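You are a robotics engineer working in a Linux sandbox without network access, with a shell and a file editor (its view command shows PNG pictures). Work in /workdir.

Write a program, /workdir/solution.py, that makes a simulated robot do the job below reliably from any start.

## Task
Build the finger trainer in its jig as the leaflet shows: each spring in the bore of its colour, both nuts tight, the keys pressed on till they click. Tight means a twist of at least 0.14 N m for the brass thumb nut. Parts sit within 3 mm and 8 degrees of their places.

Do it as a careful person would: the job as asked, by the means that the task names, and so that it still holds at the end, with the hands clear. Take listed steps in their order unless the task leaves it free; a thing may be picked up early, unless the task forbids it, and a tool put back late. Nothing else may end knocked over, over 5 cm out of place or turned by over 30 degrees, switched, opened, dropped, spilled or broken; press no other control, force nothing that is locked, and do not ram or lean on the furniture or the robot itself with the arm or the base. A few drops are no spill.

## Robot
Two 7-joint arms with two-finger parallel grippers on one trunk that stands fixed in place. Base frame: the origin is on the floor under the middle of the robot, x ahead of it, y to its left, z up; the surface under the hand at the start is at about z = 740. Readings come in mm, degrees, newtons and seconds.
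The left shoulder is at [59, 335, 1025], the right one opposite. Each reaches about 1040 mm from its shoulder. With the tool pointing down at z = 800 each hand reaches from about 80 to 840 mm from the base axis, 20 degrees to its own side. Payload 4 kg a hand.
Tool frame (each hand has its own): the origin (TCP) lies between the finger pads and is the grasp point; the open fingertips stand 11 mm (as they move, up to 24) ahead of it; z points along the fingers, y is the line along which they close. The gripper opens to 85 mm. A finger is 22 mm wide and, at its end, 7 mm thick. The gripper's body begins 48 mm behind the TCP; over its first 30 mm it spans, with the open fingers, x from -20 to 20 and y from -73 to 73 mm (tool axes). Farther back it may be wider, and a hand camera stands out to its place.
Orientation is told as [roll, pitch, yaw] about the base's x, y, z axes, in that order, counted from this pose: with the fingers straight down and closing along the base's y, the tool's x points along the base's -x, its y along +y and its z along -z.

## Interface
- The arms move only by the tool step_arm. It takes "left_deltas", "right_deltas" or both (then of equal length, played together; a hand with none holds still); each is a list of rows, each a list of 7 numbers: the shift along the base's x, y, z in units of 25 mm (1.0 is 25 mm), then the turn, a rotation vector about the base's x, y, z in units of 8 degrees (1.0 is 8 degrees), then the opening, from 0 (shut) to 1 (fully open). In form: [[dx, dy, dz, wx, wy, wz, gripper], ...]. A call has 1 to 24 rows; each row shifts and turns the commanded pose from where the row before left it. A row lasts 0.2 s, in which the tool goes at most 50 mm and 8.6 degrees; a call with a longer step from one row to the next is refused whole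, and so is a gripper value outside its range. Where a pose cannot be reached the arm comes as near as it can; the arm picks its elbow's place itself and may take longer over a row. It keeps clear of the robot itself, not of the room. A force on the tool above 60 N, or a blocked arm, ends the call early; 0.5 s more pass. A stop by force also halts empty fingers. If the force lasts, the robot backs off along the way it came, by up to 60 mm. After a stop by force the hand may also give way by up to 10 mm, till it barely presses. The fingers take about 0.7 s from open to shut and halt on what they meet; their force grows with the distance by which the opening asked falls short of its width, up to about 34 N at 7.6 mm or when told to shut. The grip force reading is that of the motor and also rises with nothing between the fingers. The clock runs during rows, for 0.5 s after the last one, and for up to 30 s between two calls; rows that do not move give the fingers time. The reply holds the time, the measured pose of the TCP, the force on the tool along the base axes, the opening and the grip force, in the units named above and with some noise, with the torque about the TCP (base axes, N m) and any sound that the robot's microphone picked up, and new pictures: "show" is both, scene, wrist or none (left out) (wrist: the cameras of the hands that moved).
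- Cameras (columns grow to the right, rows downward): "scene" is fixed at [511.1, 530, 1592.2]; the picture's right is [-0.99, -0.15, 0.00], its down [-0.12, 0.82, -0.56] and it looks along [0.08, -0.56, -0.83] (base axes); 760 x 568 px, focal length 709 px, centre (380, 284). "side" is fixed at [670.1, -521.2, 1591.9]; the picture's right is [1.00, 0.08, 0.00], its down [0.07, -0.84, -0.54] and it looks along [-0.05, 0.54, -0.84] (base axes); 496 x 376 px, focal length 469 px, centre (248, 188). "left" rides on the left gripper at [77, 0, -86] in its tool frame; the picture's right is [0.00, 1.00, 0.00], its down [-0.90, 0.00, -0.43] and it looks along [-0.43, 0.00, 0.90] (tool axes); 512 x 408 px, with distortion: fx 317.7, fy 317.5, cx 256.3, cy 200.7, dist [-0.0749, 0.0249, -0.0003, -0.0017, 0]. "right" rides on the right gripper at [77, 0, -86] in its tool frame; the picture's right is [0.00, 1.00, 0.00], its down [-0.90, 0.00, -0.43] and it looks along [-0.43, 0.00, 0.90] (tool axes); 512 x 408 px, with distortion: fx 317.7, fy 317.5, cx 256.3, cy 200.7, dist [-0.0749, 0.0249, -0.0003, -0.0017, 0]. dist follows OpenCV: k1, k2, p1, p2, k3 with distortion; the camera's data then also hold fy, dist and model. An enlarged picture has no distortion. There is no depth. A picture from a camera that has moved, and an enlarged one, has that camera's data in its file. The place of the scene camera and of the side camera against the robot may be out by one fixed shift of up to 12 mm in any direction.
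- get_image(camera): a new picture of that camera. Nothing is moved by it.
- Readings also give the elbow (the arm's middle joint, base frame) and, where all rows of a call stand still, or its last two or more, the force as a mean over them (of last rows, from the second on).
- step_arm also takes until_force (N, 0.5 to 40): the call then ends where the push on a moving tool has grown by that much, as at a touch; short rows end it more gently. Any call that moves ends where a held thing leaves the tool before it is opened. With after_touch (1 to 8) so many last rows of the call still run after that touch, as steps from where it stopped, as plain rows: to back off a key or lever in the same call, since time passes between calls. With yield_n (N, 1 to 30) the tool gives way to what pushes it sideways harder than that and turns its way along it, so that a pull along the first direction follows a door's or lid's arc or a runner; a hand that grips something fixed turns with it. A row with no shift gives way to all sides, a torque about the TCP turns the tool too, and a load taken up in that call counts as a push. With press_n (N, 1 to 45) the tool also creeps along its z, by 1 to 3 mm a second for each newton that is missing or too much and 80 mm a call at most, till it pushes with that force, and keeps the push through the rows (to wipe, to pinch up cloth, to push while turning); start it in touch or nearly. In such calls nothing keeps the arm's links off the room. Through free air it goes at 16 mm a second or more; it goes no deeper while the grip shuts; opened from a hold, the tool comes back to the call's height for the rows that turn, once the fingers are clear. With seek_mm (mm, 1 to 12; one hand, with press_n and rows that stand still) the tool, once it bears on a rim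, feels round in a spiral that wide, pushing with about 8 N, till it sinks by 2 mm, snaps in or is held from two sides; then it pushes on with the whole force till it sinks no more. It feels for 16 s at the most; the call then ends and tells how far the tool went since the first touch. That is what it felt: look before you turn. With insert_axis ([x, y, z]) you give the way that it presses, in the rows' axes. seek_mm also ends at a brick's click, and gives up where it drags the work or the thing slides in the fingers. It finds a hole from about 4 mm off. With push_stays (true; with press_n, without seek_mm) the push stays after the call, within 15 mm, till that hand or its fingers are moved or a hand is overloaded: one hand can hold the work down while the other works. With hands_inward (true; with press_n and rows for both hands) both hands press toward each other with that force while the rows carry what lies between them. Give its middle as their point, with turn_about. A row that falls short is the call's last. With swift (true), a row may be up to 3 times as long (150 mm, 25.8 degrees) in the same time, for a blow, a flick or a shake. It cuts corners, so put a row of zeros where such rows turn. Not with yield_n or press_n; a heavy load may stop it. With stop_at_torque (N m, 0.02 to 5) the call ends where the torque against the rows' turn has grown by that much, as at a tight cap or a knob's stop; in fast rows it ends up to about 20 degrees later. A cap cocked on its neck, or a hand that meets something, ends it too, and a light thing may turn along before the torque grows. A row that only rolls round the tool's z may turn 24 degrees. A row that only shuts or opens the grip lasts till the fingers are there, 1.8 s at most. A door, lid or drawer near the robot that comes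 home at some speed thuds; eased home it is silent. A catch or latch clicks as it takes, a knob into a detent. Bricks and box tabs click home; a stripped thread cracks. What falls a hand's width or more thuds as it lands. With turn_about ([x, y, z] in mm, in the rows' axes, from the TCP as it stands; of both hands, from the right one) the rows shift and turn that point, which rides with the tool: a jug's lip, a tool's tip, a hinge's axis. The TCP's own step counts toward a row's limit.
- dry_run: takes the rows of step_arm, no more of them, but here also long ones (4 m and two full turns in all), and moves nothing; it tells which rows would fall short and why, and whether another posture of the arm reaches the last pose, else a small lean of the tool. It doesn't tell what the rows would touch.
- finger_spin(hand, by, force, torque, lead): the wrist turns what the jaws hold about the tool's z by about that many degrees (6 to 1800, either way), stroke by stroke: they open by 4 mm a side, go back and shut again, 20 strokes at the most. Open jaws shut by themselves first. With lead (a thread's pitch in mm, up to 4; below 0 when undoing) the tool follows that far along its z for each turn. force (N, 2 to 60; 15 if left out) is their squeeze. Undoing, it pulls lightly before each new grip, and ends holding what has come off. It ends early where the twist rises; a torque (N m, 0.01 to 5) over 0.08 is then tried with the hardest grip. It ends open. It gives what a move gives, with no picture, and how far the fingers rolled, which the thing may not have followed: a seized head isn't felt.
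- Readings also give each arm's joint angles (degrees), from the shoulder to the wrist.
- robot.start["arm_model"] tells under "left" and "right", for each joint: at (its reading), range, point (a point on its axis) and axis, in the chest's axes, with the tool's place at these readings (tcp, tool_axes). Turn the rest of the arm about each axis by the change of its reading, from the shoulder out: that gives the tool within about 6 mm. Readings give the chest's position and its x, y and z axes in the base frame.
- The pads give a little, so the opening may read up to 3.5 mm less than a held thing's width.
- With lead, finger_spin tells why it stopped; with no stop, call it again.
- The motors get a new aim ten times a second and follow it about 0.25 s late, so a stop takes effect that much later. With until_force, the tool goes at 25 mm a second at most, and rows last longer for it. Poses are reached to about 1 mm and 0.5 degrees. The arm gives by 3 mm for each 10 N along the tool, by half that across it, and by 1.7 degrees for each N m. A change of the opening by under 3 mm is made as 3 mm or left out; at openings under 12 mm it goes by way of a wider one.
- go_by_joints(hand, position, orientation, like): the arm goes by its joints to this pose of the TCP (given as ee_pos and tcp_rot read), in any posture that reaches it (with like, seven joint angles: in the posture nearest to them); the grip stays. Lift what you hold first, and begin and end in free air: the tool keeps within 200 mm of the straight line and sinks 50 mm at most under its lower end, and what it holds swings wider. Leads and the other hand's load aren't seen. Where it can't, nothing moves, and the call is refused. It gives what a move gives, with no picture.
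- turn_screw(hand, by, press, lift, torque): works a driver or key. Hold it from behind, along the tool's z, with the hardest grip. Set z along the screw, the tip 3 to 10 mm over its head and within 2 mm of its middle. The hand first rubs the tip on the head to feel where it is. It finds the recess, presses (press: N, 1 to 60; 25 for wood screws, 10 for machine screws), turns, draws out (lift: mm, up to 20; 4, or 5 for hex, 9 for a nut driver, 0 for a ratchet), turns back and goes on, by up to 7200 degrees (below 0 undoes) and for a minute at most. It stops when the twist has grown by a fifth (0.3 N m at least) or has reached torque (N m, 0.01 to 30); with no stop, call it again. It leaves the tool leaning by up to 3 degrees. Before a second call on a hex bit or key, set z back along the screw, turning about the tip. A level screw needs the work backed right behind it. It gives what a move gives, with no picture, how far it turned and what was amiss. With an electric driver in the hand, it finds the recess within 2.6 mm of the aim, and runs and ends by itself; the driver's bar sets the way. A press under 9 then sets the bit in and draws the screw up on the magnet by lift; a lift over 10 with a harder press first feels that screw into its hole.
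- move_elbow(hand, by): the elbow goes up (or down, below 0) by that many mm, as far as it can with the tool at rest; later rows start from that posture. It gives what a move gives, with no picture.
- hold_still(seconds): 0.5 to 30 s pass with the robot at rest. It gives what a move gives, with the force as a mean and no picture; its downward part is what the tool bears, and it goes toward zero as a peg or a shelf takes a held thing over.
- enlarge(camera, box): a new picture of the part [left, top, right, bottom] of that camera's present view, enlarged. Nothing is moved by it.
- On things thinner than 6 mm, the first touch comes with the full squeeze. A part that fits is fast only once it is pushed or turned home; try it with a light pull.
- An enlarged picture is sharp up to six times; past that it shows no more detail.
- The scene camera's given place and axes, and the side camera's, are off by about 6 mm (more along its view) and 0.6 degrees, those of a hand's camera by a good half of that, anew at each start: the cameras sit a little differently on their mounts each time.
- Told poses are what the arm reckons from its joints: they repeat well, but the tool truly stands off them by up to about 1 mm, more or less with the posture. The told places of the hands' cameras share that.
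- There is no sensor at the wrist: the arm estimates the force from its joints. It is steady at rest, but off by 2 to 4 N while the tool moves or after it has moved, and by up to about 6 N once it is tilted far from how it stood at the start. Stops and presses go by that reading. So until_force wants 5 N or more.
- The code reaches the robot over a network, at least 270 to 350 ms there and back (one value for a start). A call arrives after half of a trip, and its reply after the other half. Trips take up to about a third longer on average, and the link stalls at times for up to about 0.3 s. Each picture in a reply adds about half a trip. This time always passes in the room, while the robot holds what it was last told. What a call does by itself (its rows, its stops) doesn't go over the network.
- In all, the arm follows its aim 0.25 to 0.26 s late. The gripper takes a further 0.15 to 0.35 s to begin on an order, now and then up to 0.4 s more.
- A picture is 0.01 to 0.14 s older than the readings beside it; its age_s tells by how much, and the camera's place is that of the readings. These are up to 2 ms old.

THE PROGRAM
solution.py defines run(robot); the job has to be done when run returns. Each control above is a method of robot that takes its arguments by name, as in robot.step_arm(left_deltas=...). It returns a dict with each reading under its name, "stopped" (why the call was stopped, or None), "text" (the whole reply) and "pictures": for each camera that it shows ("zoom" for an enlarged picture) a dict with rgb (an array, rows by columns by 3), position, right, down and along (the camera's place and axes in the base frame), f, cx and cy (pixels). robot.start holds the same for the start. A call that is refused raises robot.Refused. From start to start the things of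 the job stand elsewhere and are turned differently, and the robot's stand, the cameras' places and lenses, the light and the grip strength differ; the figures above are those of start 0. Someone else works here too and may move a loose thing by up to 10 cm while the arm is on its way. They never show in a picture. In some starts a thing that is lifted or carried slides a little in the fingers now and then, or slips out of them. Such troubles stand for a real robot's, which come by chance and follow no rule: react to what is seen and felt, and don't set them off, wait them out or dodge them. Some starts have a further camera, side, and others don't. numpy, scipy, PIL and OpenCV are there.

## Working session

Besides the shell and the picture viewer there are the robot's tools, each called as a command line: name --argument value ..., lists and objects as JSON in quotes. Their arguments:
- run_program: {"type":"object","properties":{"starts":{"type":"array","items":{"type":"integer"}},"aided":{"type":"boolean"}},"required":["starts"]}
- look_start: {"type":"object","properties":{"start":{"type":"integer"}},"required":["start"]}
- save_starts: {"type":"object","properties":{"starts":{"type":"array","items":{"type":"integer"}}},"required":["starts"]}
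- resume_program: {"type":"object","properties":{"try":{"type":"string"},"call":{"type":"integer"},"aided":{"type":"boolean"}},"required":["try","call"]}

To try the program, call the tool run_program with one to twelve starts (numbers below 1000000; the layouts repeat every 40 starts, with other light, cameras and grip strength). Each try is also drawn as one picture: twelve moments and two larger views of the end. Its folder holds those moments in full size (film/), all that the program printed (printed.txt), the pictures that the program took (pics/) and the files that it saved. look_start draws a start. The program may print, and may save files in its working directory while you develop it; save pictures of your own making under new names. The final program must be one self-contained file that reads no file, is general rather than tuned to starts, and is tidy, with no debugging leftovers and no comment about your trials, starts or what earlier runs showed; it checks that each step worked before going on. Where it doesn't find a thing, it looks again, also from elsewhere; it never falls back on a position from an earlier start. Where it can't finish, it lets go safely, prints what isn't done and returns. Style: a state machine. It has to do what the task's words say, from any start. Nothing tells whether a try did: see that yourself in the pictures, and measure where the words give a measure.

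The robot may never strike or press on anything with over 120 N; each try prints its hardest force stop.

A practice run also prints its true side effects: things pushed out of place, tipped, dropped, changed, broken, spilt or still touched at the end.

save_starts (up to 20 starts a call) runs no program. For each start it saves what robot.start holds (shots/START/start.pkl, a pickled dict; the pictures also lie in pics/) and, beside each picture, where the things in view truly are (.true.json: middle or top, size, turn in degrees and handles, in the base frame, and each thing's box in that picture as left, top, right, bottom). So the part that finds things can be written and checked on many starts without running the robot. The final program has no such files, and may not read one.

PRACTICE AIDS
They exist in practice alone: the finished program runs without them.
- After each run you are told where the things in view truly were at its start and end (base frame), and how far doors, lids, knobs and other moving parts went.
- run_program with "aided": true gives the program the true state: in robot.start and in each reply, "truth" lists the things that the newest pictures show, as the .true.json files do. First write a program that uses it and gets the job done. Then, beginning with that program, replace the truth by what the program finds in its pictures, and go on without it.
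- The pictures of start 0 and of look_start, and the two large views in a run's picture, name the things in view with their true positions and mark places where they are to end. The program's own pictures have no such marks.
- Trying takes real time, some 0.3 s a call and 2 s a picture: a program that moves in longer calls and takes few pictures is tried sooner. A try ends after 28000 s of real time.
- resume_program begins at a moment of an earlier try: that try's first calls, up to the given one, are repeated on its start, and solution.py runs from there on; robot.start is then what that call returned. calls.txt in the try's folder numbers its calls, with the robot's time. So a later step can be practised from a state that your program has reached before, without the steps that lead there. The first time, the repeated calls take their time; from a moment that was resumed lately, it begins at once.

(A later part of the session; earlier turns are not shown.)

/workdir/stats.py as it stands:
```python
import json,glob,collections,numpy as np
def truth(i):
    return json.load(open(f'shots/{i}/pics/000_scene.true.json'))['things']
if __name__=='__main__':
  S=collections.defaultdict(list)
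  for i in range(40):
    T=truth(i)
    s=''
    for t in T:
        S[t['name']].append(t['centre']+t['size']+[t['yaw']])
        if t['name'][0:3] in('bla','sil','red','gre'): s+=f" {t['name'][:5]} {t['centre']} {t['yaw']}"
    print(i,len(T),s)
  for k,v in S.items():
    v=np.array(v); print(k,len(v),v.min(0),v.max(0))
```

View /workdir/start0/pics/000_scene.png

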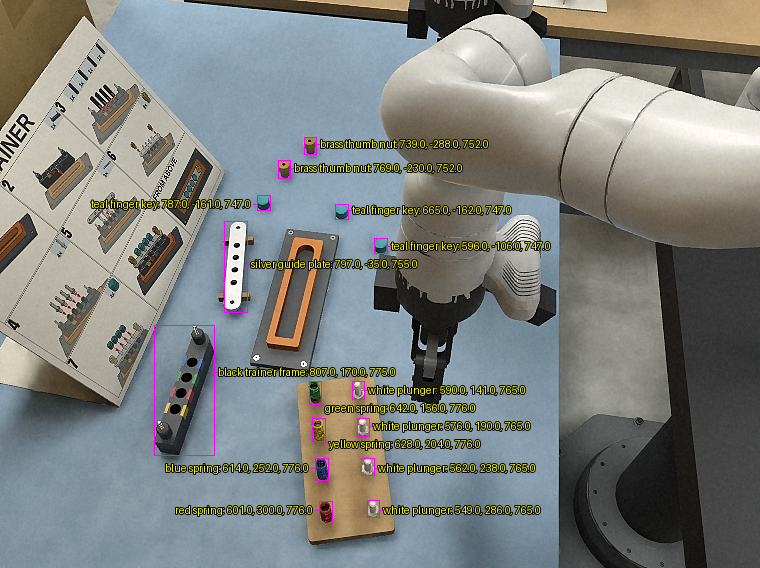

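```bash
cd /workdir && cat dl.py cs.py t1.py; ls runs/008_start0 runs/007_start2; python3 -c "
import stats
for t in stats.truth(0): print(t)
"; cat runs/008_start0/printed.txt | head -80
```

```text
import pickle,glob,cv2,numpy as np
def load(run):
    L=pickle.load(open(run+'/log.pkl','rb'))
    for p in L:
        if p['rgb'].ndim!=3: p['rgb']=cv2.imdecode(p['rgb'],1)
    return L
def extra(run): return pickle.load(open(run+'/extra.pkl','rb'))
def draw(items,out,cols=3,scale=1.0):
    """items: (view,[(outline,pose)...],label)"""
    from core import edges_in_view,apply
    ims=[]
    for it in items:
        v=it[0]
        im=cv2.resize(v.rgb[:,:,::-1],None,fx=scale,fy=scale,interpolation=cv2.INTER_CUBIC if scale>=1 else cv2.INTER_AREA)
        for k,(o,T) in enumerate(it[1]):
            e=edges_in_view(v,o,T)
            for u in v.project(apply(T,e[:,0])): cv2.circle(im,tuple(int(round(((a+.5)*scale-.5)*16)) for a in u),14,[(255,0,255),(0,255,0),(0,255,255)][k%3],-1,cv2.LINE_AA,4)
        c=np.zeros((int(412*scale)+1,int(512*scale)+1,3),np.uint8); im=im[:c.shape[0],:c.shape[1]]; c[:im.shape[0],:im.shape[1]]=im
        if len(it)>2: cv2.putText(c,str(it[2]),(3,16),0,0.5,(0,0,255),1,cv2.LINE_AA)
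        ims.append(c)
    while len(ims)%cols: ims.append(np.zeros_like(ims[0]))
    cv2.imwrite(out,np.vstack([np.hstack(ims[i:i+cols]) for i in range(0,len(ims),cols)]))
from core import *
import dl,glob,t1
D={}
for run in sorted(glob.glob('runs/00[67]_*')):
    L=dl.load(run); T=dl.extra(run)['truth']
    for h in('left','right'):
        m=t1.calib([p for p in L if p['tag']=='fing' and p['cam']==h])[0]
        for p in L:
            if p['tag']!='survey' or p['cam']!=h: continue
            v=View(p,m,85); lg=np.log(v.smooth+4); mat=np.median(lg.reshape(-1,3),0); rel=lg-mat
            print(run[9:],h[0],np.exp(mat).round(),end=' | ')
            rng=np.random.default_rng(0)
            def add(n,P):
                P=P[v.shows(P)]
                if len(P): D.setdefault(n,[]).append(v.sample(rel,v.project(P)))
            for t in T:
                n=t['name']; c=np.array([*t['centre'][:2],t['foot_top_z'][1]]); Tt=pose(c,turn(Z,t['yaw']))
                if 'key' in n: add('key',arc(c,5,10)[:,0])
                elif 'nut' in n: add('nut',arc(c,6,20)[:,0])
                elif 'spring' in n: add(n,arc(c-3*Z,5.5,30)[:,0])
                elif 'plunger' in n: add('plunger',arc(c-27*Z,4,10)[:,0]); add('wood',arc(c-30*Z,18,10)[:,0])
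                elif 'plate' in n: add('plate',apply(Tt,[[x,y,0] for x in range(-60,61,10) for y in(-8,8)]))
                elif 'frame' in n: add('frame',apply(Tt,[[x,y,-36] for x in (-52,-46,46,52) for y in(-6,0,6)]))
            add('orange',np.array([[700+x,y,764] for x in(-17,17) for y in range(-80,81,16)]))
            add('base',np.array([[700+x,y,750] for x in(-33,33) for y in range(-80,81,16)]))
            add('mat',np.array([[x,y,740] for x in(400,440,480) for y in range(-400,401,40)]))
    print()

col={'key':(200,200,0),'nut':(0,128,128),'red spring':(0,0,255),'blue spring':(255,0,0),'yellow spring':(0,220,255),'green spring':(0,160,0),'plunger':(255,100,255),'wood':(120,160,200),'plate':(128,128,128),'frame':(0,0,0),'orange':(0,120,255),'base':(128,0,128),'mat':(255,200,130)}
im=np.full((700,1400,3),255,np.uint8)
def P(k,x,y): return (int(k*700+300+x*(200 if k==0 else 150)),int((200 if k==0 else 250)-y*(220 if k==0 else 200)))
for k in(0,1):
    for g in np.arange(-2,2.6,.5):
        if k*700<P(k,g,0)[0]<k*700+700: cv2.line(im,P(k,g,-3),P(k,g,3),(225,)*3); cv2.putText(im,str(g),(P(k,g,0)[0],690),0,.4,0)
        y=P(k,0,g)[1]; cv2.line(im,(k*700,y),(k*700+690,y),(225,)*3); cv2.putText(im,str(g),(k*700,y),0,.4,0)
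for j,(n,V) in enumerate(D.items()):
    V=np.concatenate(V); cv2.putText(im,n,(40,400+j*18),0,.5,col[n],2)
    for a in V:
        cv2.circle(im,P(0,a[0]-a[1],a[2]-a[1]),1,col[n],-1); cv2.circle(im,P(1,a[0]-a[2],a[1]),1,col[n],-1)
cv2.imwrite('view/a.png',im)
from core import *
from dl import *
def calib(pics):
    V=[View(p,CAMERA_MOUNT,None) for p in pics]
    for v in V: v.camera=CAMERA_MOUNT; v.tool=np.eye(4)
    O=[finger_outline(p['state'][p['cam']+'_grip_width']) for p in pics]
    T=np.eye(4)
    T=best_match(V[2],O[2],T,pose_grid(T,CAMERA_MOUNT,(0,10,.5),(1,10,.5),(2,10,2.5)))
    T,q=fit_outline(list(zip(V,O)),T,[5,5,5,.5,.5,.5],CAMERA_MOUNT,reaches=(1.5,1.2,.8,.5,.4,.3))
    return inverse(T)@CAMERA_MOUNT,q,V,O,T
def jig_outline(eye):
    z=0;a,b,pa,pb=90,22,78.65,12.65
    return [line((-84,s*b,z),(84,s*b,z),20) for s in(-1,1)]+[line((s*a,-16,z),(s*a,16,z),10) for s in(-1,1)]+[line((-75,s*pb,z),(64,s*pb,z),20) for s in(-1,1)]+[line((-pa,-10,z),(-pa,10,z),8),arc((66,0,z),pb,12,0,85)]
def six(T): return np.r_[T[:3,3],turn_vector(T[:3,:3])]
if __name__=='__main__':
  for run in sorted(glob.glob('runs/00[67]_*')):
    L=load(run)
    for h in('left','right'):
        m,q,V,O,T=calib([p for p in L if p['tag']=='fing' and p['cam']==h])
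        s=f"{run[9:]} {h[0]} {six(inverse(CAMERA_MOUNT)@m)} q{q:.2f} |"
        for p in L:
            if p['tag']=='jig' and p['cam']==h:
                v=View(p,m,85); J=pose([700,0,764],turn(Z,-90))
                J=best_match(v,jig_outline,J,pose_grid(J,J,(0,6,.5),(1,6,.5)))
                J,q=fit_outline([(v,jig_outline)],J,[3,3,3,.01,.01,2],reaches=(1.5,1,.6,.4))
                s+=f" {J[:3,3]-[700,0,764]} {heading(J[:3,0]):.2f} {q:.2f}"
        print(s)
runs/007_start2:
calls.txt
extra.pkl
film
film.png
log.pkl
pics
printed.txt
solution.py

runs/008_start0:
calls.txt
extra.pkl
film
film.png
log.pkl
pics
printed.txt
solution.py
{'name': 'black trainer frame', 'centre': [807.0, 170.0, 775.0], 'size': [156.0, 24.0, 70.0], 'yaw': -91.0, 'tilt': 0, 'foot_top_z': [740.0, 810.0], 'box': [154, 325, 214, 455]}
{'name': 'silver guide plate', 'centre': [797.0, -35.0, 755.0], 'size': [156.0, 24.0, 6.0], 'yaw': -79.0, 'tilt': 0, 'foot_top_z': [752.0, 758.0], 'box': [224, 221, 247, 312]}
{'name': 'yellow spring', 'centre': [628.0, 204.0, 776.0], 'size': [13.0, 13.0, 40.0], 'yaw': -74.0, 'tilt': 0, 'foot_top_z': [756.0, 796.0], 'box': [312, 418, 325, 441]}
{'name': 'white plunger', 'centre': [549.0, 286.0, 765.0], 'size': [15.0, 15.0, 42.0], 'yaw': -74.0, 'tilt': 0, 'foot_top_z': [744.0, 786.0], 'box': [367, 500, 379, 517]}
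{'name': 'red spring', 'centre': [601.0, 300.0, 776.0], 'size': [13.0, 13.0, 40.0], 'yaw': -74.0, 'tilt': 0, 'foot_top_z': [756.0, 796.0], 'box': [319, 501, 332, 523]}
{'name': 'white plunger', 'centre': [562.0, 238.0, 765.0], 'size': [15.0, 15.0, 42.0], 'yaw': -74.0, 'tilt': 0, 'foot_top_z': [744.0, 786.0], 'box': [361, 458, 374, 475]}
{'name': 'green spring', 'centre': [642.0, 156.0, 776.0], 'size': [13.0, 13.0, 40.0], 'yaw': -74.0, 'tilt': 0, 'foot_top_z': [756.0, 796.0], 'box': [309, 381, 321, 404]}
{'name': 'white plunger', 'centre': [576.0, 190.0, 765.0], 'size': [15.0, 15.0, 42.0], 'yaw': -74.0, 'tilt': 0, 'foot_top_z': [744.0, 786.0], 'box': [357, 418, 369, 436]}
{'name': 'blue spring', 'centre': [614.0, 252.0, 776.0], 'size': [13.0, 13.0, 40.0], 'yaw': -74.0, 'tilt': 0, 'foot_top_z': [756.0, 796.0], 'box': [315, 458, 328, 480]}
{'name': 'white plunger', 'centre': [590.0, 141.0, 765.0], 'size': [15.0, 15.0, 42.0], 'yaw': -74.0, 'tilt': 0, 'foot_top_z': [744.0, 786.0], 'box': [352, 381, 364, 399]}
{'name': 'teal finger key', 'centre': [596.0, -106.0, 747.0], 'size': [19.0, 19.0, 14.0], 'yaw': -119.0, 'tilt': 0, 'foot_top_z': [740.0, 754.0], 'box': [374, 238, 387, 253]}
{'name': 'teal finger key', 'centre': [558.0, -187.0, 747.0], 'size': [19.0, 19.0, 14.0], 'yaw': -97.0, 'tilt': 0, 'foot_top_z': [740.0, 754.0]}
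{'name': 'teal finger key', 'centre': [665.0, -162.0, 747.0], 'size': [19.0, 19.0, 14.0], 'yaw': -90.0, 'tilt': 0, 'foot_top_z': [740.0, 754.0], 'box': [335, 204, 348, 219]}
{'name': 'teal finger key', 'centre': [787.0, -161.0, 747.0], 'size': [19.0, 19.0, 14.0], 'yaw': -117.0, 'tilt': 0, 'foot_top_z': [740.0, 754.0], 'box': [257, 195, 270, 210]}
{'name': 'brass thumb nut', 'centre': [769.0, -230.0, 752.0], 'size': [19.0, 19.0, 24.0], 'yaw': -82.0, 'tilt': 0, 'foot_top_z': [740.0, 764.0], 'box': [278, 160, 290, 178]}
{'name': 'brass thumb nut', 'centre': [739.0, -288.0, 752.0], 'size': [19.0, 19.0, 24.0], 'yaw': -107.0, 'tilt': 0, 'foot_top_z': [740.0, 764.0], 'box': [304, 137, 316, 154]}
  #1 1.8 l  5x [-28.1 134.8 -43.9]  -> [478.6, 330.0, 948.9] [-0.2, 0.0, -0.1] F[-1.5, -2.7, 0.4] w85.1 g0.0  
  #2 2.8 l  1x [0. 0. 0.]  -> [478.9, 330.0, 949.7] [0.0, 0.0, 0.0] F[-0.8, -2.5, 0.2] w85.1 g0.1  
  #5 5.3 l  1x [0. 0. 0.]  -> [478.9, 330.0, 949.7] [0.0, 0.0, 0.0] F[-0.7, -2.4, 0.3] w22.0 g0.0  
calib 0.9866071428571429
  #7 8.9 r  7x [ -42.2 -180.2  -60.8]  -> [479.7, -329.3, 949.9] [0.2, -0.1, 0.0] F[1.0, -1.3, -0.6] w85.1 g0.1  
  #8 9.9 r  1x [0. 0. 0.]  -> [479.8, -328.9, 949.6] [0.2, -0.1, 0.1] F[0.8, -1.3, -0.7] w85.1 g0.1  
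  #11 12.7 r  1x [0. 0. 0.]  -> [479.8, -328.9, 949.7] [0.2, -0.1, 0.1] F[0.9, -1.3, -0.4] w22.0 g0.0  
calib 1.0
  #13 15.6 r  1x [0. 0. 0.]  -> [479.8, -328.9, 949.7] [0.2, -0.1, 0.1] F[0.8, -1.2, -0.5] w84.7 g0.0  
  #14 18.9 r  9x [ 65.  219.1 -99.6]  -> [545.0, -110.4, 850.3] [-0.3, -35.0, 25.1] F[0.7, -0.3, 0.5] w84.7 g0.1  
  #15 22.3 l  13x [ 180.7 -270.4  -69.9]  -> [660.6, 59.4, 880.0] [0.0, -14.8, 0.1] F[-1.7, 0.3, 0.3] w22.0 g0.1  
located [700.72  -0.78 750.51] yaw -90.23 axis [-0.  0.] 1.0
  #17 25.4 l  8x [139.6 130.4 -22. ]  -> [799.9, 190.9, 858.2] [0.1, -22.0, -1.0] F[-1.2, -2.4, -0.4] w30.0 g0.1  
located [807.6  170.05 740.52] yaw -91.59 axis [0. 0.] 0.88
  #19 27.7 l  2x [  0.1  45.1 -16.1]  -> [799.7, 235.6, 842.1] [-0.2, -22.2, -1.7] F[-0.5, -1.5, 1.1] w30.0 g0.0  
  #20 29.3 l  4x [  0.3   0.4 -25. ]  -> [800.0, 235.6, 817.0] [-0.2, -22.2, -1.7] F[0.6, -2.0, 2.8] w30.0 g0.1  
  #21 30.6 l  2x [-0.   0.4  0.1]  -> [800.4, 236.9, 817.4] [0.3, -22.2, -1.4] F[-0.1, -2.3, 0.2] w30.0 g0.1  
  #22 32.0 l  2x [ -0.4  -0.9 -15.3] {'until_force': 10} -> [799.6, 235.0, 802.0] [0.2, -21.6, -1.9] F[-1.0, -1.6, 2.7] w30.0 g0.1  
  #23 33.5 l  1x [0. 0. 0.]  -> [799.4, 235.5, 802.1] [-0.3, -21.7, -1.7] F[-1.8, -1.9, 1.6] w16.0 g33.6  
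  #24 35.3 l  5x [ 0.  0. 50.]  -> [800.1, 235.5, 851.7] [-0.2, -21.7, -1.7] F[-0.6, -2.6, -2.9] w16.0 g33.6  
inhand [808.02 169.82 790.31] yaw -91.64 axis [-0.05 -0.1 ] 0.88 change [ 0.37 -0.62 -0.6   0.07 -0.06  0.02]
   TRUTH frame [([807.0, 169.0, 824.0], -91.0, 0)]
  #26 38.1 l  7x [-108.6 -170.4    5. ]  -> [691.4, 65.9, 857.0] [-0.1, -21.7, -0.6] F[-0.2, -2.0, -0.9] w16.0 g33.0  
inhand [701.36  -0.93 795.59] yaw -90.03 axis [ 0.   -0.15] 0.9 change [-0.05  0.01  0.07  0.04  0.04  0.03]
   TRUTH frame [([701.0, -1.0, 830.0], -90.0, 0)]
  #28 40.3 l  4x [  0.   -0.9 -27.3]  -> [691.0, 63.8, 829.5] [0.0, -21.7, -0.2] F[0.0, -2.0, 0.2] w16.0 g33.9  
  #29 41.5 l  2x [0.4 1.2 0.2]  -> [691.7, 65.8, 829.9] [-0.4, -21.7, 0.0] F[-0.6, -2.1, -1.0] w16.0 g33.7  
inhand [701.87  -0.47 768.69] yaw -90.00 axis [0.02 0.13] 0.91 change [ 0.03  0.   -0.09 -0.07  0.08 -0.02]
   TRUTH frame [([701.0, 0.0, 803.0], -90.0, 0)]
  #32 43.8 l  2x [-0.2 -0.7 -0.3]  -> [691.0, 64.6, 829.0] [-0.2, -21.6, -0.4] F[-0.8, -0.8, -1.5] w16.0 g33.7  
  #33 45.0 l  2x [0.5 0.5 0.6]  -> [692.1, 65.9, 829.7] [-0.2, -21.7, -0.4] F[-2.1, -1.3, -0.7] w16.0 g34.0  
  #34 47.3 l  7x [  0.   0. -20.] {'until_force': 8} -> [691.8, 65.1, 812.0] [-0.2, -21.8, -0.4] F[-1.9, 0.5, 6.3] w16.0 g33.9  
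   TRUTH frame [([701.0, -1.0, 785.0], -90.0, 0)]
  #36 49.6 l  1x [0. 0. 0.]  -> [691.8, 65.0, 812.0] [-0.2, -21.7, -0.4] F[-0.1, -0.7, 2.8] w30.0 g0.0  
  #37 51.4 l  5x [ 0.  0. 60.]  -> [692.1, 65.7, 870.0] [-0.2, -21.7, -0.4] F[-0.4, -1.3, -2.0] w30.0 g0.0  
   TRUTH frame [([700.0, -1.0, 785.0], -90.0, 0)]
  #39 56.4 l  18x [  7.5 -46.    9.7]  -> [698.4, 19.3, 879.6] [0.1, 18.0, 90.2] F[0.5, -0.5, 1.0] w30.0 g0.1  
located [701.48  -0.88 750.35] yaw -90.48 axis [-0.  0.] 0.81
  #41 60.4 l  12x [-84.8 239.9 -43.4]  -> [613.4, 260.1, 836.3] [0.0, 17.9, 90.1] F[0.6, -1.9, 2.5] w26.8 g0.0  
located [615.27 252.07 756.62] yaw -74.00 axis [0. 0.] 0.81
  #43 62.9 l  4x [  1.5  -0.8 -30. ] {'until_force': 10} -> [616.0, 258.8, 806.1] [0.0, 17.9, 90.0] F[-0.9, -1.6, 3.0] w26.8 g0.0  
  #44 64.5 l  1x [0. 0. 0.]  -> [615.9, 258.8, 806.2] [0.0, 17.9, 90.1] F[-0.8, -1.3, 2.5] w12.7 g17.3  
  #45 66.8 l  7x [ 0.  0. 75.]  -> [616.2, 259.1, 881.4] [0.0, 17.9, 90.1] F[-0.9, -1.8, -0.1] w12.7 g17.4  
  #46 69.8 l  10x [  85.6 -286.2   -2.5]  -> [701.0, -27.1, 878.9] [-0.3, 18.1, 89.8] F[-1.1, -0.1, 1.1] w12.7 g17.8  
  #47 71.7 l  5x [  0.8  -0.  -40. ]  -> [702.6, -27.0, 838.9] [0.3, 17.7, 90.0] F[-0.5, -1.2, 0.7] w12.7 g17.6  
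inhand [702.92 -33.57 789.35] yaw -74.26 axis [ 0.2  -0.62] 0.85 change [-0.09 -0.83 -0.17  0.03 -0.43 -0.  ]
   TRUTH blue [([702.0, -34.0, 809.0], -74.0, 1)]
  #50 73.9 l  2x [-1.6 -0.2 -1.1]  -> [701.0, -27.3, 837.9] [-0.2, 18.4, 90.1] F[-0.8, -1.1, 1.8] w12.7 g18.1  
err [ 0.19 -0.19  4.14]
  #51 75.6 l  8x [  0.   0. -24.] {'until_force': 6} -> [701.1, -27.2, 833.1] [-0.2, 18.3, 90.1] F[-1.3, 0.0, 3.6] w12.7 g16.7 stopped in row 4 (left hand): the force on the tool changed by as much as was asked; the commanded pose now lies on the row's line, as far along as the tool got stopped in row 4 (left hand): the force on the tool changed by as much as was asked; the commanded pose now lies on the row's line, as far along as the tool got
err [ 0.29 -0.   -0.67]
   TRUTH blue [([701.0, -34.0, 803.0], -74.0, 0)]
  #53 77.4 l  1x [0. 0. 0.]  -> [701.1, -27.4, 833.3] [-0.3, 18.4, 90.0] F[-1.1, -0.4, 3.4] w22.4 g0.0  
  #54 79.3 l  5x [ 0.  0. 50.]  -> [700.2, -27.2, 883.3] [-0.3, 18.4, 90.0] F[-0.5, -1.4, -1.0] w22.4 g0.0  
   TRUTH blue [([700.0, -34.0, 778.0], -47.0, 0)]
  #56 82.6 l  10x [-58.6 190.4 -47.1]  -> [642.2, 163.5, 836.2] [0.4, 18.0, 90.4] F[0.0, -1.0, 2.0] w28.3 g0.2  
located [642.84 155.98 756.63] yaw -74.00 axis [0. 0.] 0.73
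  #58 85.2 l  4x [  0.2  -0.3 -29.9] {'until_force': 10} -> [642.8, 162.3, 806.5] [0.0, 17.9, 89.7] F[0.3, -1.9, 2.3] w28.3 g0.0  
  #59 87.0 l  1x [0. 0. 0.]  -> [642.6, 162.8, 806.6] [-0.1, 17.9, 89.7] F[0.3, -1.8, 2.4] w12.7 g18.7  
  #60 89.3 l  7x [ 0.  0. 75.]  -> [642.3, 162.3, 882.0] [-0.1, 17.9, 89.7] F[0.2, -0.1, 0.0] w12.7 g18.9  
  #61 91.3 l  6x [  58.8 -167.4   -2.7]  -> [701.5, -5.5, 878.2] [-0.1, 18.0, 89.8] F[-1.4, -1.0, 0.1] w12.7 g19.4  
  #62 93.1 l  5x [ -0.4   0.4 -38.9]  -> [701.3, -3.9, 839.8] [-0.1, 18.1, 89.8] F[0.4, -2.6, 2.9] w12.7 g18.8  
inhand [702.25 -11.46 790.07] yaw -73.99 axis [0.17 0.57] 0.84 change [-0.09 -0.22 -0.63 -0.25  0.38 -0.  ]
   TRUTH green [([701.0, -11.0, 809.0], -74.0, 0)]
  #65 95.3 l  2x [-0.4 -1.5 -2. ]  -> [700.4, -4.9, 838.0] [-0.6, 17.5, 89.7] F[0.6, -0.7, 1.7] w12.7 g18.8  
  #66 96.6 l  2x [ 0.5 -0.5 -0.2]  -> [700.6, -6.5, 837.8] [-0.1, 17.6, 89.8] F[0.1, 0.0, 0.6] w12.7 g18.9  
err [-0.47 -1.14  4.03]
  #67 98.2 l  8x [  0.   0. -24.] {'until_force': 6} -> [700.6, -6.5, 833.4] [0.0, 17.6, 89.8] F[-0.2, -1.6, 1.1] w12.7 g19.3 stopped in row 4 (left hand): the force on the tool changed by as much as was asked; the commanded pose now lies on the row's line, as far along as the tool got stopped in row 4 (left hand): the force on the tool changed by as much as was asked; the commanded pose now lies on the row's line, as far along as the tool got
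err [-0.55 -1.14 -0.37]
   TRUTH green [([701.0, -13.0, 803.0], -74.0, 1)]
  #69 100.2 l  1x [0. 0. 0.]  -> [700.6, -6.5, 833.6] [0.0, 17.5, 89.8] F[-0.1, -1.9, 1.2] w22.0 g0.1  
  #70 102.0 l  5x [ 0.  0. 50.]  -> [701.2, -6.0, 883.8] [0.0, 17.5, 89.8] F[-0.8, -2.4, -1.6] w22.4 g0.0  
   TRUTH green [([700.0, -12.0, 778.0], -77.0, 0)]
  #72 106.0 l  14x [-100.6  313.2  -47.6]  -> [600.7, 307.3, 835.6] [-0.2, 18.1, 89.8] F[0.0, -2.2, 2.2] w28.3 g0.2  
located [602.16 300.62 756.61] yaw -74.00 axis [0. 0.] 0.82
  #74 108.5 l  4x [  1.1   0.5 -29.3] {'until_force': 10} -> [602.4, 307.5, 806.3] [-0.2, 18.0, 89.8] F[-0.6, -1.1, 2.3] w28.3 g0.1  
  #75 110.1 l  1x [0. 0. 0.]  -> [602.4, 307.6, 806.4] [-0.2, 17.5, 89.8] F[0.0, -2.1, 2.3] w12.7 g18.0  
  #76 112.3 l  7x [ 0.  0. 75.]  -> [602.0, 308.1, 881.9] [0.0, 17.9, 89.9] F[-2.2, -1.4, 0.0] w12.7 g17.9  
  #77 115.7 l  11x [  99.8 -291.    -2.8]  -> [702.1, 16.1, 879.4] [-0.5, 17.5, 90.1] F[-1.0, -0.6, 0.4] w12.7 g17.6  
  #78 117.5 l  5x [ -0.3   1.  -40.3]  -> [701.4, 17.3, 838.0] [0.2, 17.6, 89.7] F[-0.4, -0.7, -0.6] w12.7 g18.1  
```

```bash
cd /workdir && for r in 008 009 010 011; do echo "=== $r"; awk '/^def go\(spy\)/{p=1} p' runs/${r}_start0/solution.py | cut -c1-260; done
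```

```text
=== 008
def go(spy):
    rig=Rig(spy); L,R=rig.left,rig.right
    for arm in (L,R):
        arm.go(pose([480,330*arm.side,950],attitude(0))); spy.tag='fing'; calibrate(arm)
    R.grip(85); R.go(pose([545,-110,850],attitude(25,35)))
    def obs(P,m,tag='obs'):
        spy.tag=tag; R.look_at(P,m); spy.tag='own'
    spy.tag='own'
    L.go(pose([660,60,880],attitude(0,15)),rest=1)
    J=locate(L,jig_outline,pose([700,0,750],turn(Z,-90)),(90,22,14),True,2)
    t=tr(spy,'frame')[0]; F=seed(t,J[2,3]-10)
    A=attitude(t['yaw']+90,22)
    L.asked_opening=30
    L.go(shifted(pinch(apply(F,[-20,0,46]),A,16,6),[0,0,55]),rest=1)
    F=locate(L,frame_outline,F,(78,12,70),True)
    A=attitude(heading(F[:3,0])+90,22)
    G=pinch(apply(F,[-66,0,39.5]),A,16,0)
    L.go(shifted(G,[0,0,40])); settle(L,shifted(G,[0,0,15])); L.go(G,speed=40,until_force=10)
    L.grip(0); H=inverse(L.tool)@F
    L.shift([0,0,50])
    H=inhand(L,frame_outline,H,(60,12,50),[2,1,2,4,4,4]); show(spy,'frame')
    L.go(shifted(J,[0,0,45])@inverse(H)); 
    H=inhand(L,frame_outline,H,(60,12,50),[2,1,2,4,4,4]); show(spy,'frame')
    settle(L,shifted(J,[0,0,18])@inverse(H))
    H=inhand(L,frame_outline,H,(60,12,50),[2,1,2,4,4,4]); show(spy,'frame'); obs(box(J,80,12,60),5)
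    settle(L,shifted(J,[0,0,18])@inverse(H))
    L.shift([0,0,-20],speed=15,until_force=8); obs(box(J,80,12,60),5); show(spy,'frame')
    L.grip(30); L.shift([0,0,60]); obs(box(J,80,12,60),5); show(spy,'frame')
    L.go(pose([700,20,880],attitude(90,-18)),rest=1)
    F=locate(L,frame_outline,J,(78,12,70),True,2)
    A=attitude(90,-18)
    for col,x in (('blue',33),('green',11),('red',-11),('yellow',-33)):
        S=seed(tr(spy,col)[0],J[2,3]+6); L.asked_opening=28
        G=pinch(apply(S,[0,0,27]),A,13,0)
        L.go(shifted(G,[0,0,70]),shifted(G,[0,0,30]),rest=1)
        S=locate(L,spring_outline,S,(7,7,40))
        G=pinch(apply(S,[0,0,27]),A,13,0)
        L.go(G,speed=40,until_force=10); L.grip(10); H=inverse(L.tool)@S
        L.shift([0,0,75])
        B=pose(apply(F,[x,0,34]),S[:3,:3])
        L.go(shifted(B,[0,0,45])@inverse(H)); settle(L,shifted(B,[0,0,5])@inverse(H),1)
        H=inhand(L,spring_outline,H,(7,7,40),[1,.4,1,.5,3,.01]); obs(box(B,7,7,30),12); show(spy,col)
        settle(L,shifted(B,[0,0,4])@inverse(H))
        print('err',place_of(L.tool@H)-place_of(B))
        L.shift([0,0,-24],speed=15,until_force=6); print('err',place_of(L.tool@H)-place_of(B)); obs(box(B,7,7,30),12); show(spy,col)
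        L.grip(22); L.shift([0,0,50]); obs(box(B,7,7,30),12); show(spy,col)
=== 009
def go(spy):
    rig=Rig(spy); L,R=rig.left,rig.right
    for arm in (L,R):
        arm.go(pose([480,330*arm.side,950],attitude(0))); spy.tag='fing'; calibrate(arm)
    R.grip(85); R.go(pose([545,-110,850],attitude(25,35)))
    O=[R]
    def obs(P,m,tag='obs'):
        spy.tag=tag; O[0].look_at(P,m); spy.tag='own'
    spy.tag='own'
    L.go(pose([660,60,880],attitude(0,15)),rest=1)
    J=locate(L,jig_outline,pose([700,0,750],turn(Z,-90)),(90,22,14),True,2)
    t=tr(spy,'frame')[0]; F=seed(t,J[2,3]-10)
    A=attitude(t['yaw']+90,22)
    L.asked_opening=30
    L.go(shifted(pinch(apply(F,[-20,0,46]),A,16,6),[0,0,55]),rest=1)
    F=locate(L,frame_outline,F,(78,12,70),True)
    A=attitude(heading(F[:3,0])+90,22)
    G=pinch(apply(F,[-66,0,39.5]),A,16,0)
    L.go(shifted(G,[0,0,40])); settle(L,shifted(G,[0,0,15])); L.go(G,speed=40,until_force=10)
    L.grip(0); H=inverse(L.tool)@F
    L.shift([0,0,50])
    L.go(shifted(J,[0,0,45])@inverse(H)); 
    H=inhand(L,frame_outline,H,(60,12,50),[2,1,2,4,4,4]); show(spy,'frame')
    settle(L,shifted(J,[0,0,18])@inverse(H))
    seek(L); show(spy,'frame')
    L.grip(30); L.shift([0,0,60]); obs(box(J,80,12,60),5); show(spy,'frame')
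    L.go(pose([700,20,880],attitude(90,-18)),rest=1)
    F=locate(L,frame_outline,J,(78,12,70),True,2)
    A=attitude(90,-18)
    for col,x in (('blue',33),('green',11),('red',-11),('yellow',-33)):
        S=seed(tr(spy,col)[0],J[2,3]+6); L.asked_opening=28
        G=pinch(apply(S,[0,0,30]),A,13,0)
        L.go(shifted(G,[0,0,70]),shifted(G,[0,0,30]),rest=1)
        S=locate(L,spring_outline,S,(7,7,40))
        G=pinch(apply(S,[0,0,30]),A,13,0)
        L.go(G,speed=40,until_force=10); L.grip(9); H=inverse(L.tool)@S
        L.shift([0,0,75])
        B=pose(apply(F,[x,0,34]),S[:3,:3])
        L.go(shifted(B,[0,0,45])@inverse(H),shifted(B,[0,0,8])@inverse(H),rest=1)
        H=inhand(L,spring_outline,H,(7,7,40),[1,.4,1,.5,3,.01]); show(spy,col)
        L.go(shifted(B,[0,0,3])@inverse(H),speed=30)
        print('err',place_of(L.tool@H)-place_of(B))
        seek(L); print('err',place_of(L.tool@H)-place_of(B)); obs(box(B,7,7,30),12); show(spy,col)
        L.grip(22); L.shift([0,0,50]); show(spy,col)
    L.go(pose([600,220,950],attitude(90,-18))); L.look()
    PL=sorted([t for t in tr(spy,'plunger')],key=lambda t:t['centre'][1])
    for t,x in zip(PL,(33,11,-11,-33)):
        S=seed(t,J[2,3]-6); L.asked_opening=22
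        G=pinch(apply(S,[0,0,29]),A,8,0)
        L.go(shifted(G,[0,0,80]),shifted(G,[0,0,30]),rest=1)
        S=locate(L,plunger_outline,S,(7,7,42))
        G=pinch(apply(S,[0,0,29]),A,8,0)
        L.go(G,speed=40,until_force=10); L.grip(0); H=inverse(L.tool)@S
        L.shift([0,0,95])
        B=pose(apply(F,[x,0,48]),S[:3,:3])
        L.go(shifted(B,[0,0,45])@inverse(H),shifted(B,[0,0,8])@inverse(H),rest=1)
        H=inhand(L,plunger_outline,H,(7,7,42),[1,.4,1,.5,3,.01]); obs(box(B,7,7,30),12)
        L.go(shifted(B,[0,0,3])@inverse(H),speed=30)
        print('err',place_of(L.tool@H)-place_of(B))
        seek(L); print('err',place_of(L.tool@H)-place_of(B)); obs(box(B,7,7,30),12); show(spy,'plunger')
        L.grip(20); L.shift([0,0,50]); obs(box(B,7,7,30),12); show(spy,'plunger','spring')
    L.go(pose([700,20,890],attitude(90,-18)),rest=1); L.look_at(box(F,78,12,70),5);L.look_at(box(F,42,12,78),0)
    spy.extra['state']=dict(J=J,F=F,arms={a.name:{k:v for k,v in vars(a).items() if k!='rig'} for a in (L,R)},n=spy.n)
=== 010
def go(spy):
    rig,st=restore(spy,BLOB,BLOBN); L,R=rig.left,rig.right; J,F=st['J'],st['F']
    def obs(O,P,m,tag='obs'):
        spy.tag=tag; O.look_at(P,m); spy.tag='own'
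    spy.tag='own'
    L.asked_opening=85
    L.go(pose([600,200,950],attitude(45,0)),pose([545,130,860],attitude(-25,35)))
    R.asked_opening=34
    R.go(pose([600,-110,930],attitude(0,0)),pose([700,-20,890],attitude(-90,-18)),rest=1)
    F=locate(R,frame_outline,F,(78,12,70),True,1)
    t=tr(spy,'plate')[0]; P=seed(t,F[2,3]+2)
    def grasp(P):
        c=[attitude(heading(P[:3,0]),-18,r) for r in (14,-14)]
        G=[pinch(apply(P,[0,0,-.6]),A,24,0) for A in c]
        return min(G,key=R.stretch)
    G=grasp(P); print('stretch',R.stretch(G),attitude_angles(G[:3,:3]))
    R.go(G@pose([0,0,-70]),rest=1)
    P=locate(R,plate_outline,P,(78,12,6),True)
    G=grasp(P)
    R.go(G@pose([0,0,-15]),rest=1); R.go(G,speed=30,until_force=8); obs(L,box(P,40,12,20),5)
    R.grip(0); H=inverse(R.tool)@P; obs(L,box(P,40,12,20),5); show(spy,'plate')
    R.shift([-5,0,25],speed=40); H=inhand(R,plate_outline,H,(50,12,6),[1,1,1,6,3,1],22); show(spy,'plate')
    R.go(shifted(R.tool,[-20,0,70]))
    B=shifted(F,[0,0,78])
    R.go(shifted(B,[0,0,20])@inverse(H),shifted(B,[0,0,6])@inverse(H),rest=1)
    H=inhand(R,plate_outline,H,(50,12,6),[1,1,1,6,3,1],22); obs(L,box(B,75,12,6),8); show(spy,'plate')
    settle(R,shifted(B,[0,0,3])@inverse(H)); checkpoint(spy,rig,J=J,F=F,H=H)
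    print('err',six(inverse(B)@R.tool@H))
    s=R.shift([0,0,-31],speed=12,until_force=6); print('err',six(inverse(B)@R.tool@H)); obs(L,box(B,75,12,-25),8); show(spy,'plate','plunger')
    if (R.tool@H)[2,3]>F[2,3]+55:
        seek(R); print('err',six(inverse(B)@R.tool@H)); obs(L,box(B,75,12,-25),8); show(spy,'plate','plunger')
    R.grip(36); R.go(R.tool@pose([0,0,-60])); obs(L,box(B,75,12,-25),8); show(spy,'plate','plunger')
    checkpoint(spy,rig,J=J,F=F)
=== 011
def go(spy):
    rig,st=restore(spy,BLOB,BLOBN); L,R=rig.left,rig.right; J,F=st['J'],st['F']
    F[2,3]=J[2,3]
    def obs(O,P,m,tag='obs'):
        spy.tag=tag; O.look_at(P,m); spy.tag='own'
    spy.tag='own'
    R.asked_opening=34
    R.go(pose([700,-20,900],attitude(-90,-18)),rest=1)
    P=locate(R,plate_outline,shifted(F,[0,0,53]),(78,12,6),True,1)
    t=min(tr(spy,'nut'),key=lambda t:t['centre'][1]); N=seed(t,J[2,3]-10)
    A=attitude(-90)
    G=pinch(apply(N,[0,0,11]),A,19,0)
    R.go(shifted(G,[0,0,110]),shifted(G,[0,0,35]),rest=1)
    N=locate(R,nut_outline,N,(9,9,24))
    G=pinch(apply(N,[0,0,11]),A,19,0)
    settle(R,shifted(G,[0,0,8]));R.go(G,speed=30,until_force=8)
    R.grip(0); H=inverse(R.tool)@N; R.shift([0,0,110])
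    B=pose(apply(P,[66,0,17]),N[:3,:3])
    R.go(shifted(B,[0,0,35])@inverse(H),shifted(B,[0,0,6])@inverse(H),rest=1)
    H=inhand(R,nut_outline,H,(9,9,24),[1,.4,1,.5,2,.01]); obs(L,box(B,9,9,24),12); show(spy,'nut'); print('H',six(H))
    settle(R,shifted(B,[0,0,3])@inverse(H))
    R.shift([0,0,-14],speed=12,until_force=6); print('err',six(inverse(B)@R.tool@H)); obs(L,box(B,9,9,24),12); show(spy,'nut')
    R.shift([0,0,0],rest=2); checkpoint(spy,rig,J=J,F=F,H=H,B=B,P=P)
    rig.call('finger_spin',hand='right',by=360,lead=0.8,force=15,torque=0.2); print(rig.readings['text']); obs(L,box(B,9,9,24),12); show(spy,'nut','frame','plate')
    for i in range(4):
        rig.call('finger_spin',hand='right',by=1440,lead=0.8,force=15,torque=0.2); obs(L,box(B,9,9,24),12); show(spy,'nut','frame','plate')
        if 'twist' in rig.readings['text'] or rig.readings['stopped']: break
    print(rig.readings['text'])
    checkpoint(spy,rig,J=J,F=F,H=H,B=B,P=P)
```

```bash
cd /workdir && python3 lm.py 007_start2 survey,jig -c 3 -s 0.8; cat reach_plate.py
```

```text
[3, 4, 5, 6, 7, 11, 12, 13, 14, 15]
from core import *
import stats
def need(t,side,off,pitch):
    sh=np.array([59,335*side,1025.])
    P=pose([*t['centre'][:2],752],turn(Z,t['yaw']))
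    for r in range(0,40):
        best=1e9
        for s in (1,-1):
            A=attitude(t['yaw']+(0 if side<0 else 180),-pitch,s*r)
            G=pinch(apply(P,[-side*off,0,0]),A,24,0); G=shifted(G,[0,0,20])
            best=min(best,norm(apply(G,[0,0,-309.5])-sh))
        if best<722: return r
    return 99
for i in range(40):
    t=[x for x in stats.truth(i).values() if 'plate' in x['name']][0] if isinstance(stats.truth(i),dict) else [x for x in stats.truth(i) if 'plate' in x['name']][0]
    print(i,t['centre'][:2],t['yaw'],'R',[need(t,-1,o,p) for o,p in ((0,0),(0,18),(0,30),(22,18),(44,18))],'L',[need(t,1,o,p) for o,p in ((0,18),(0,30),(44,18))])
```

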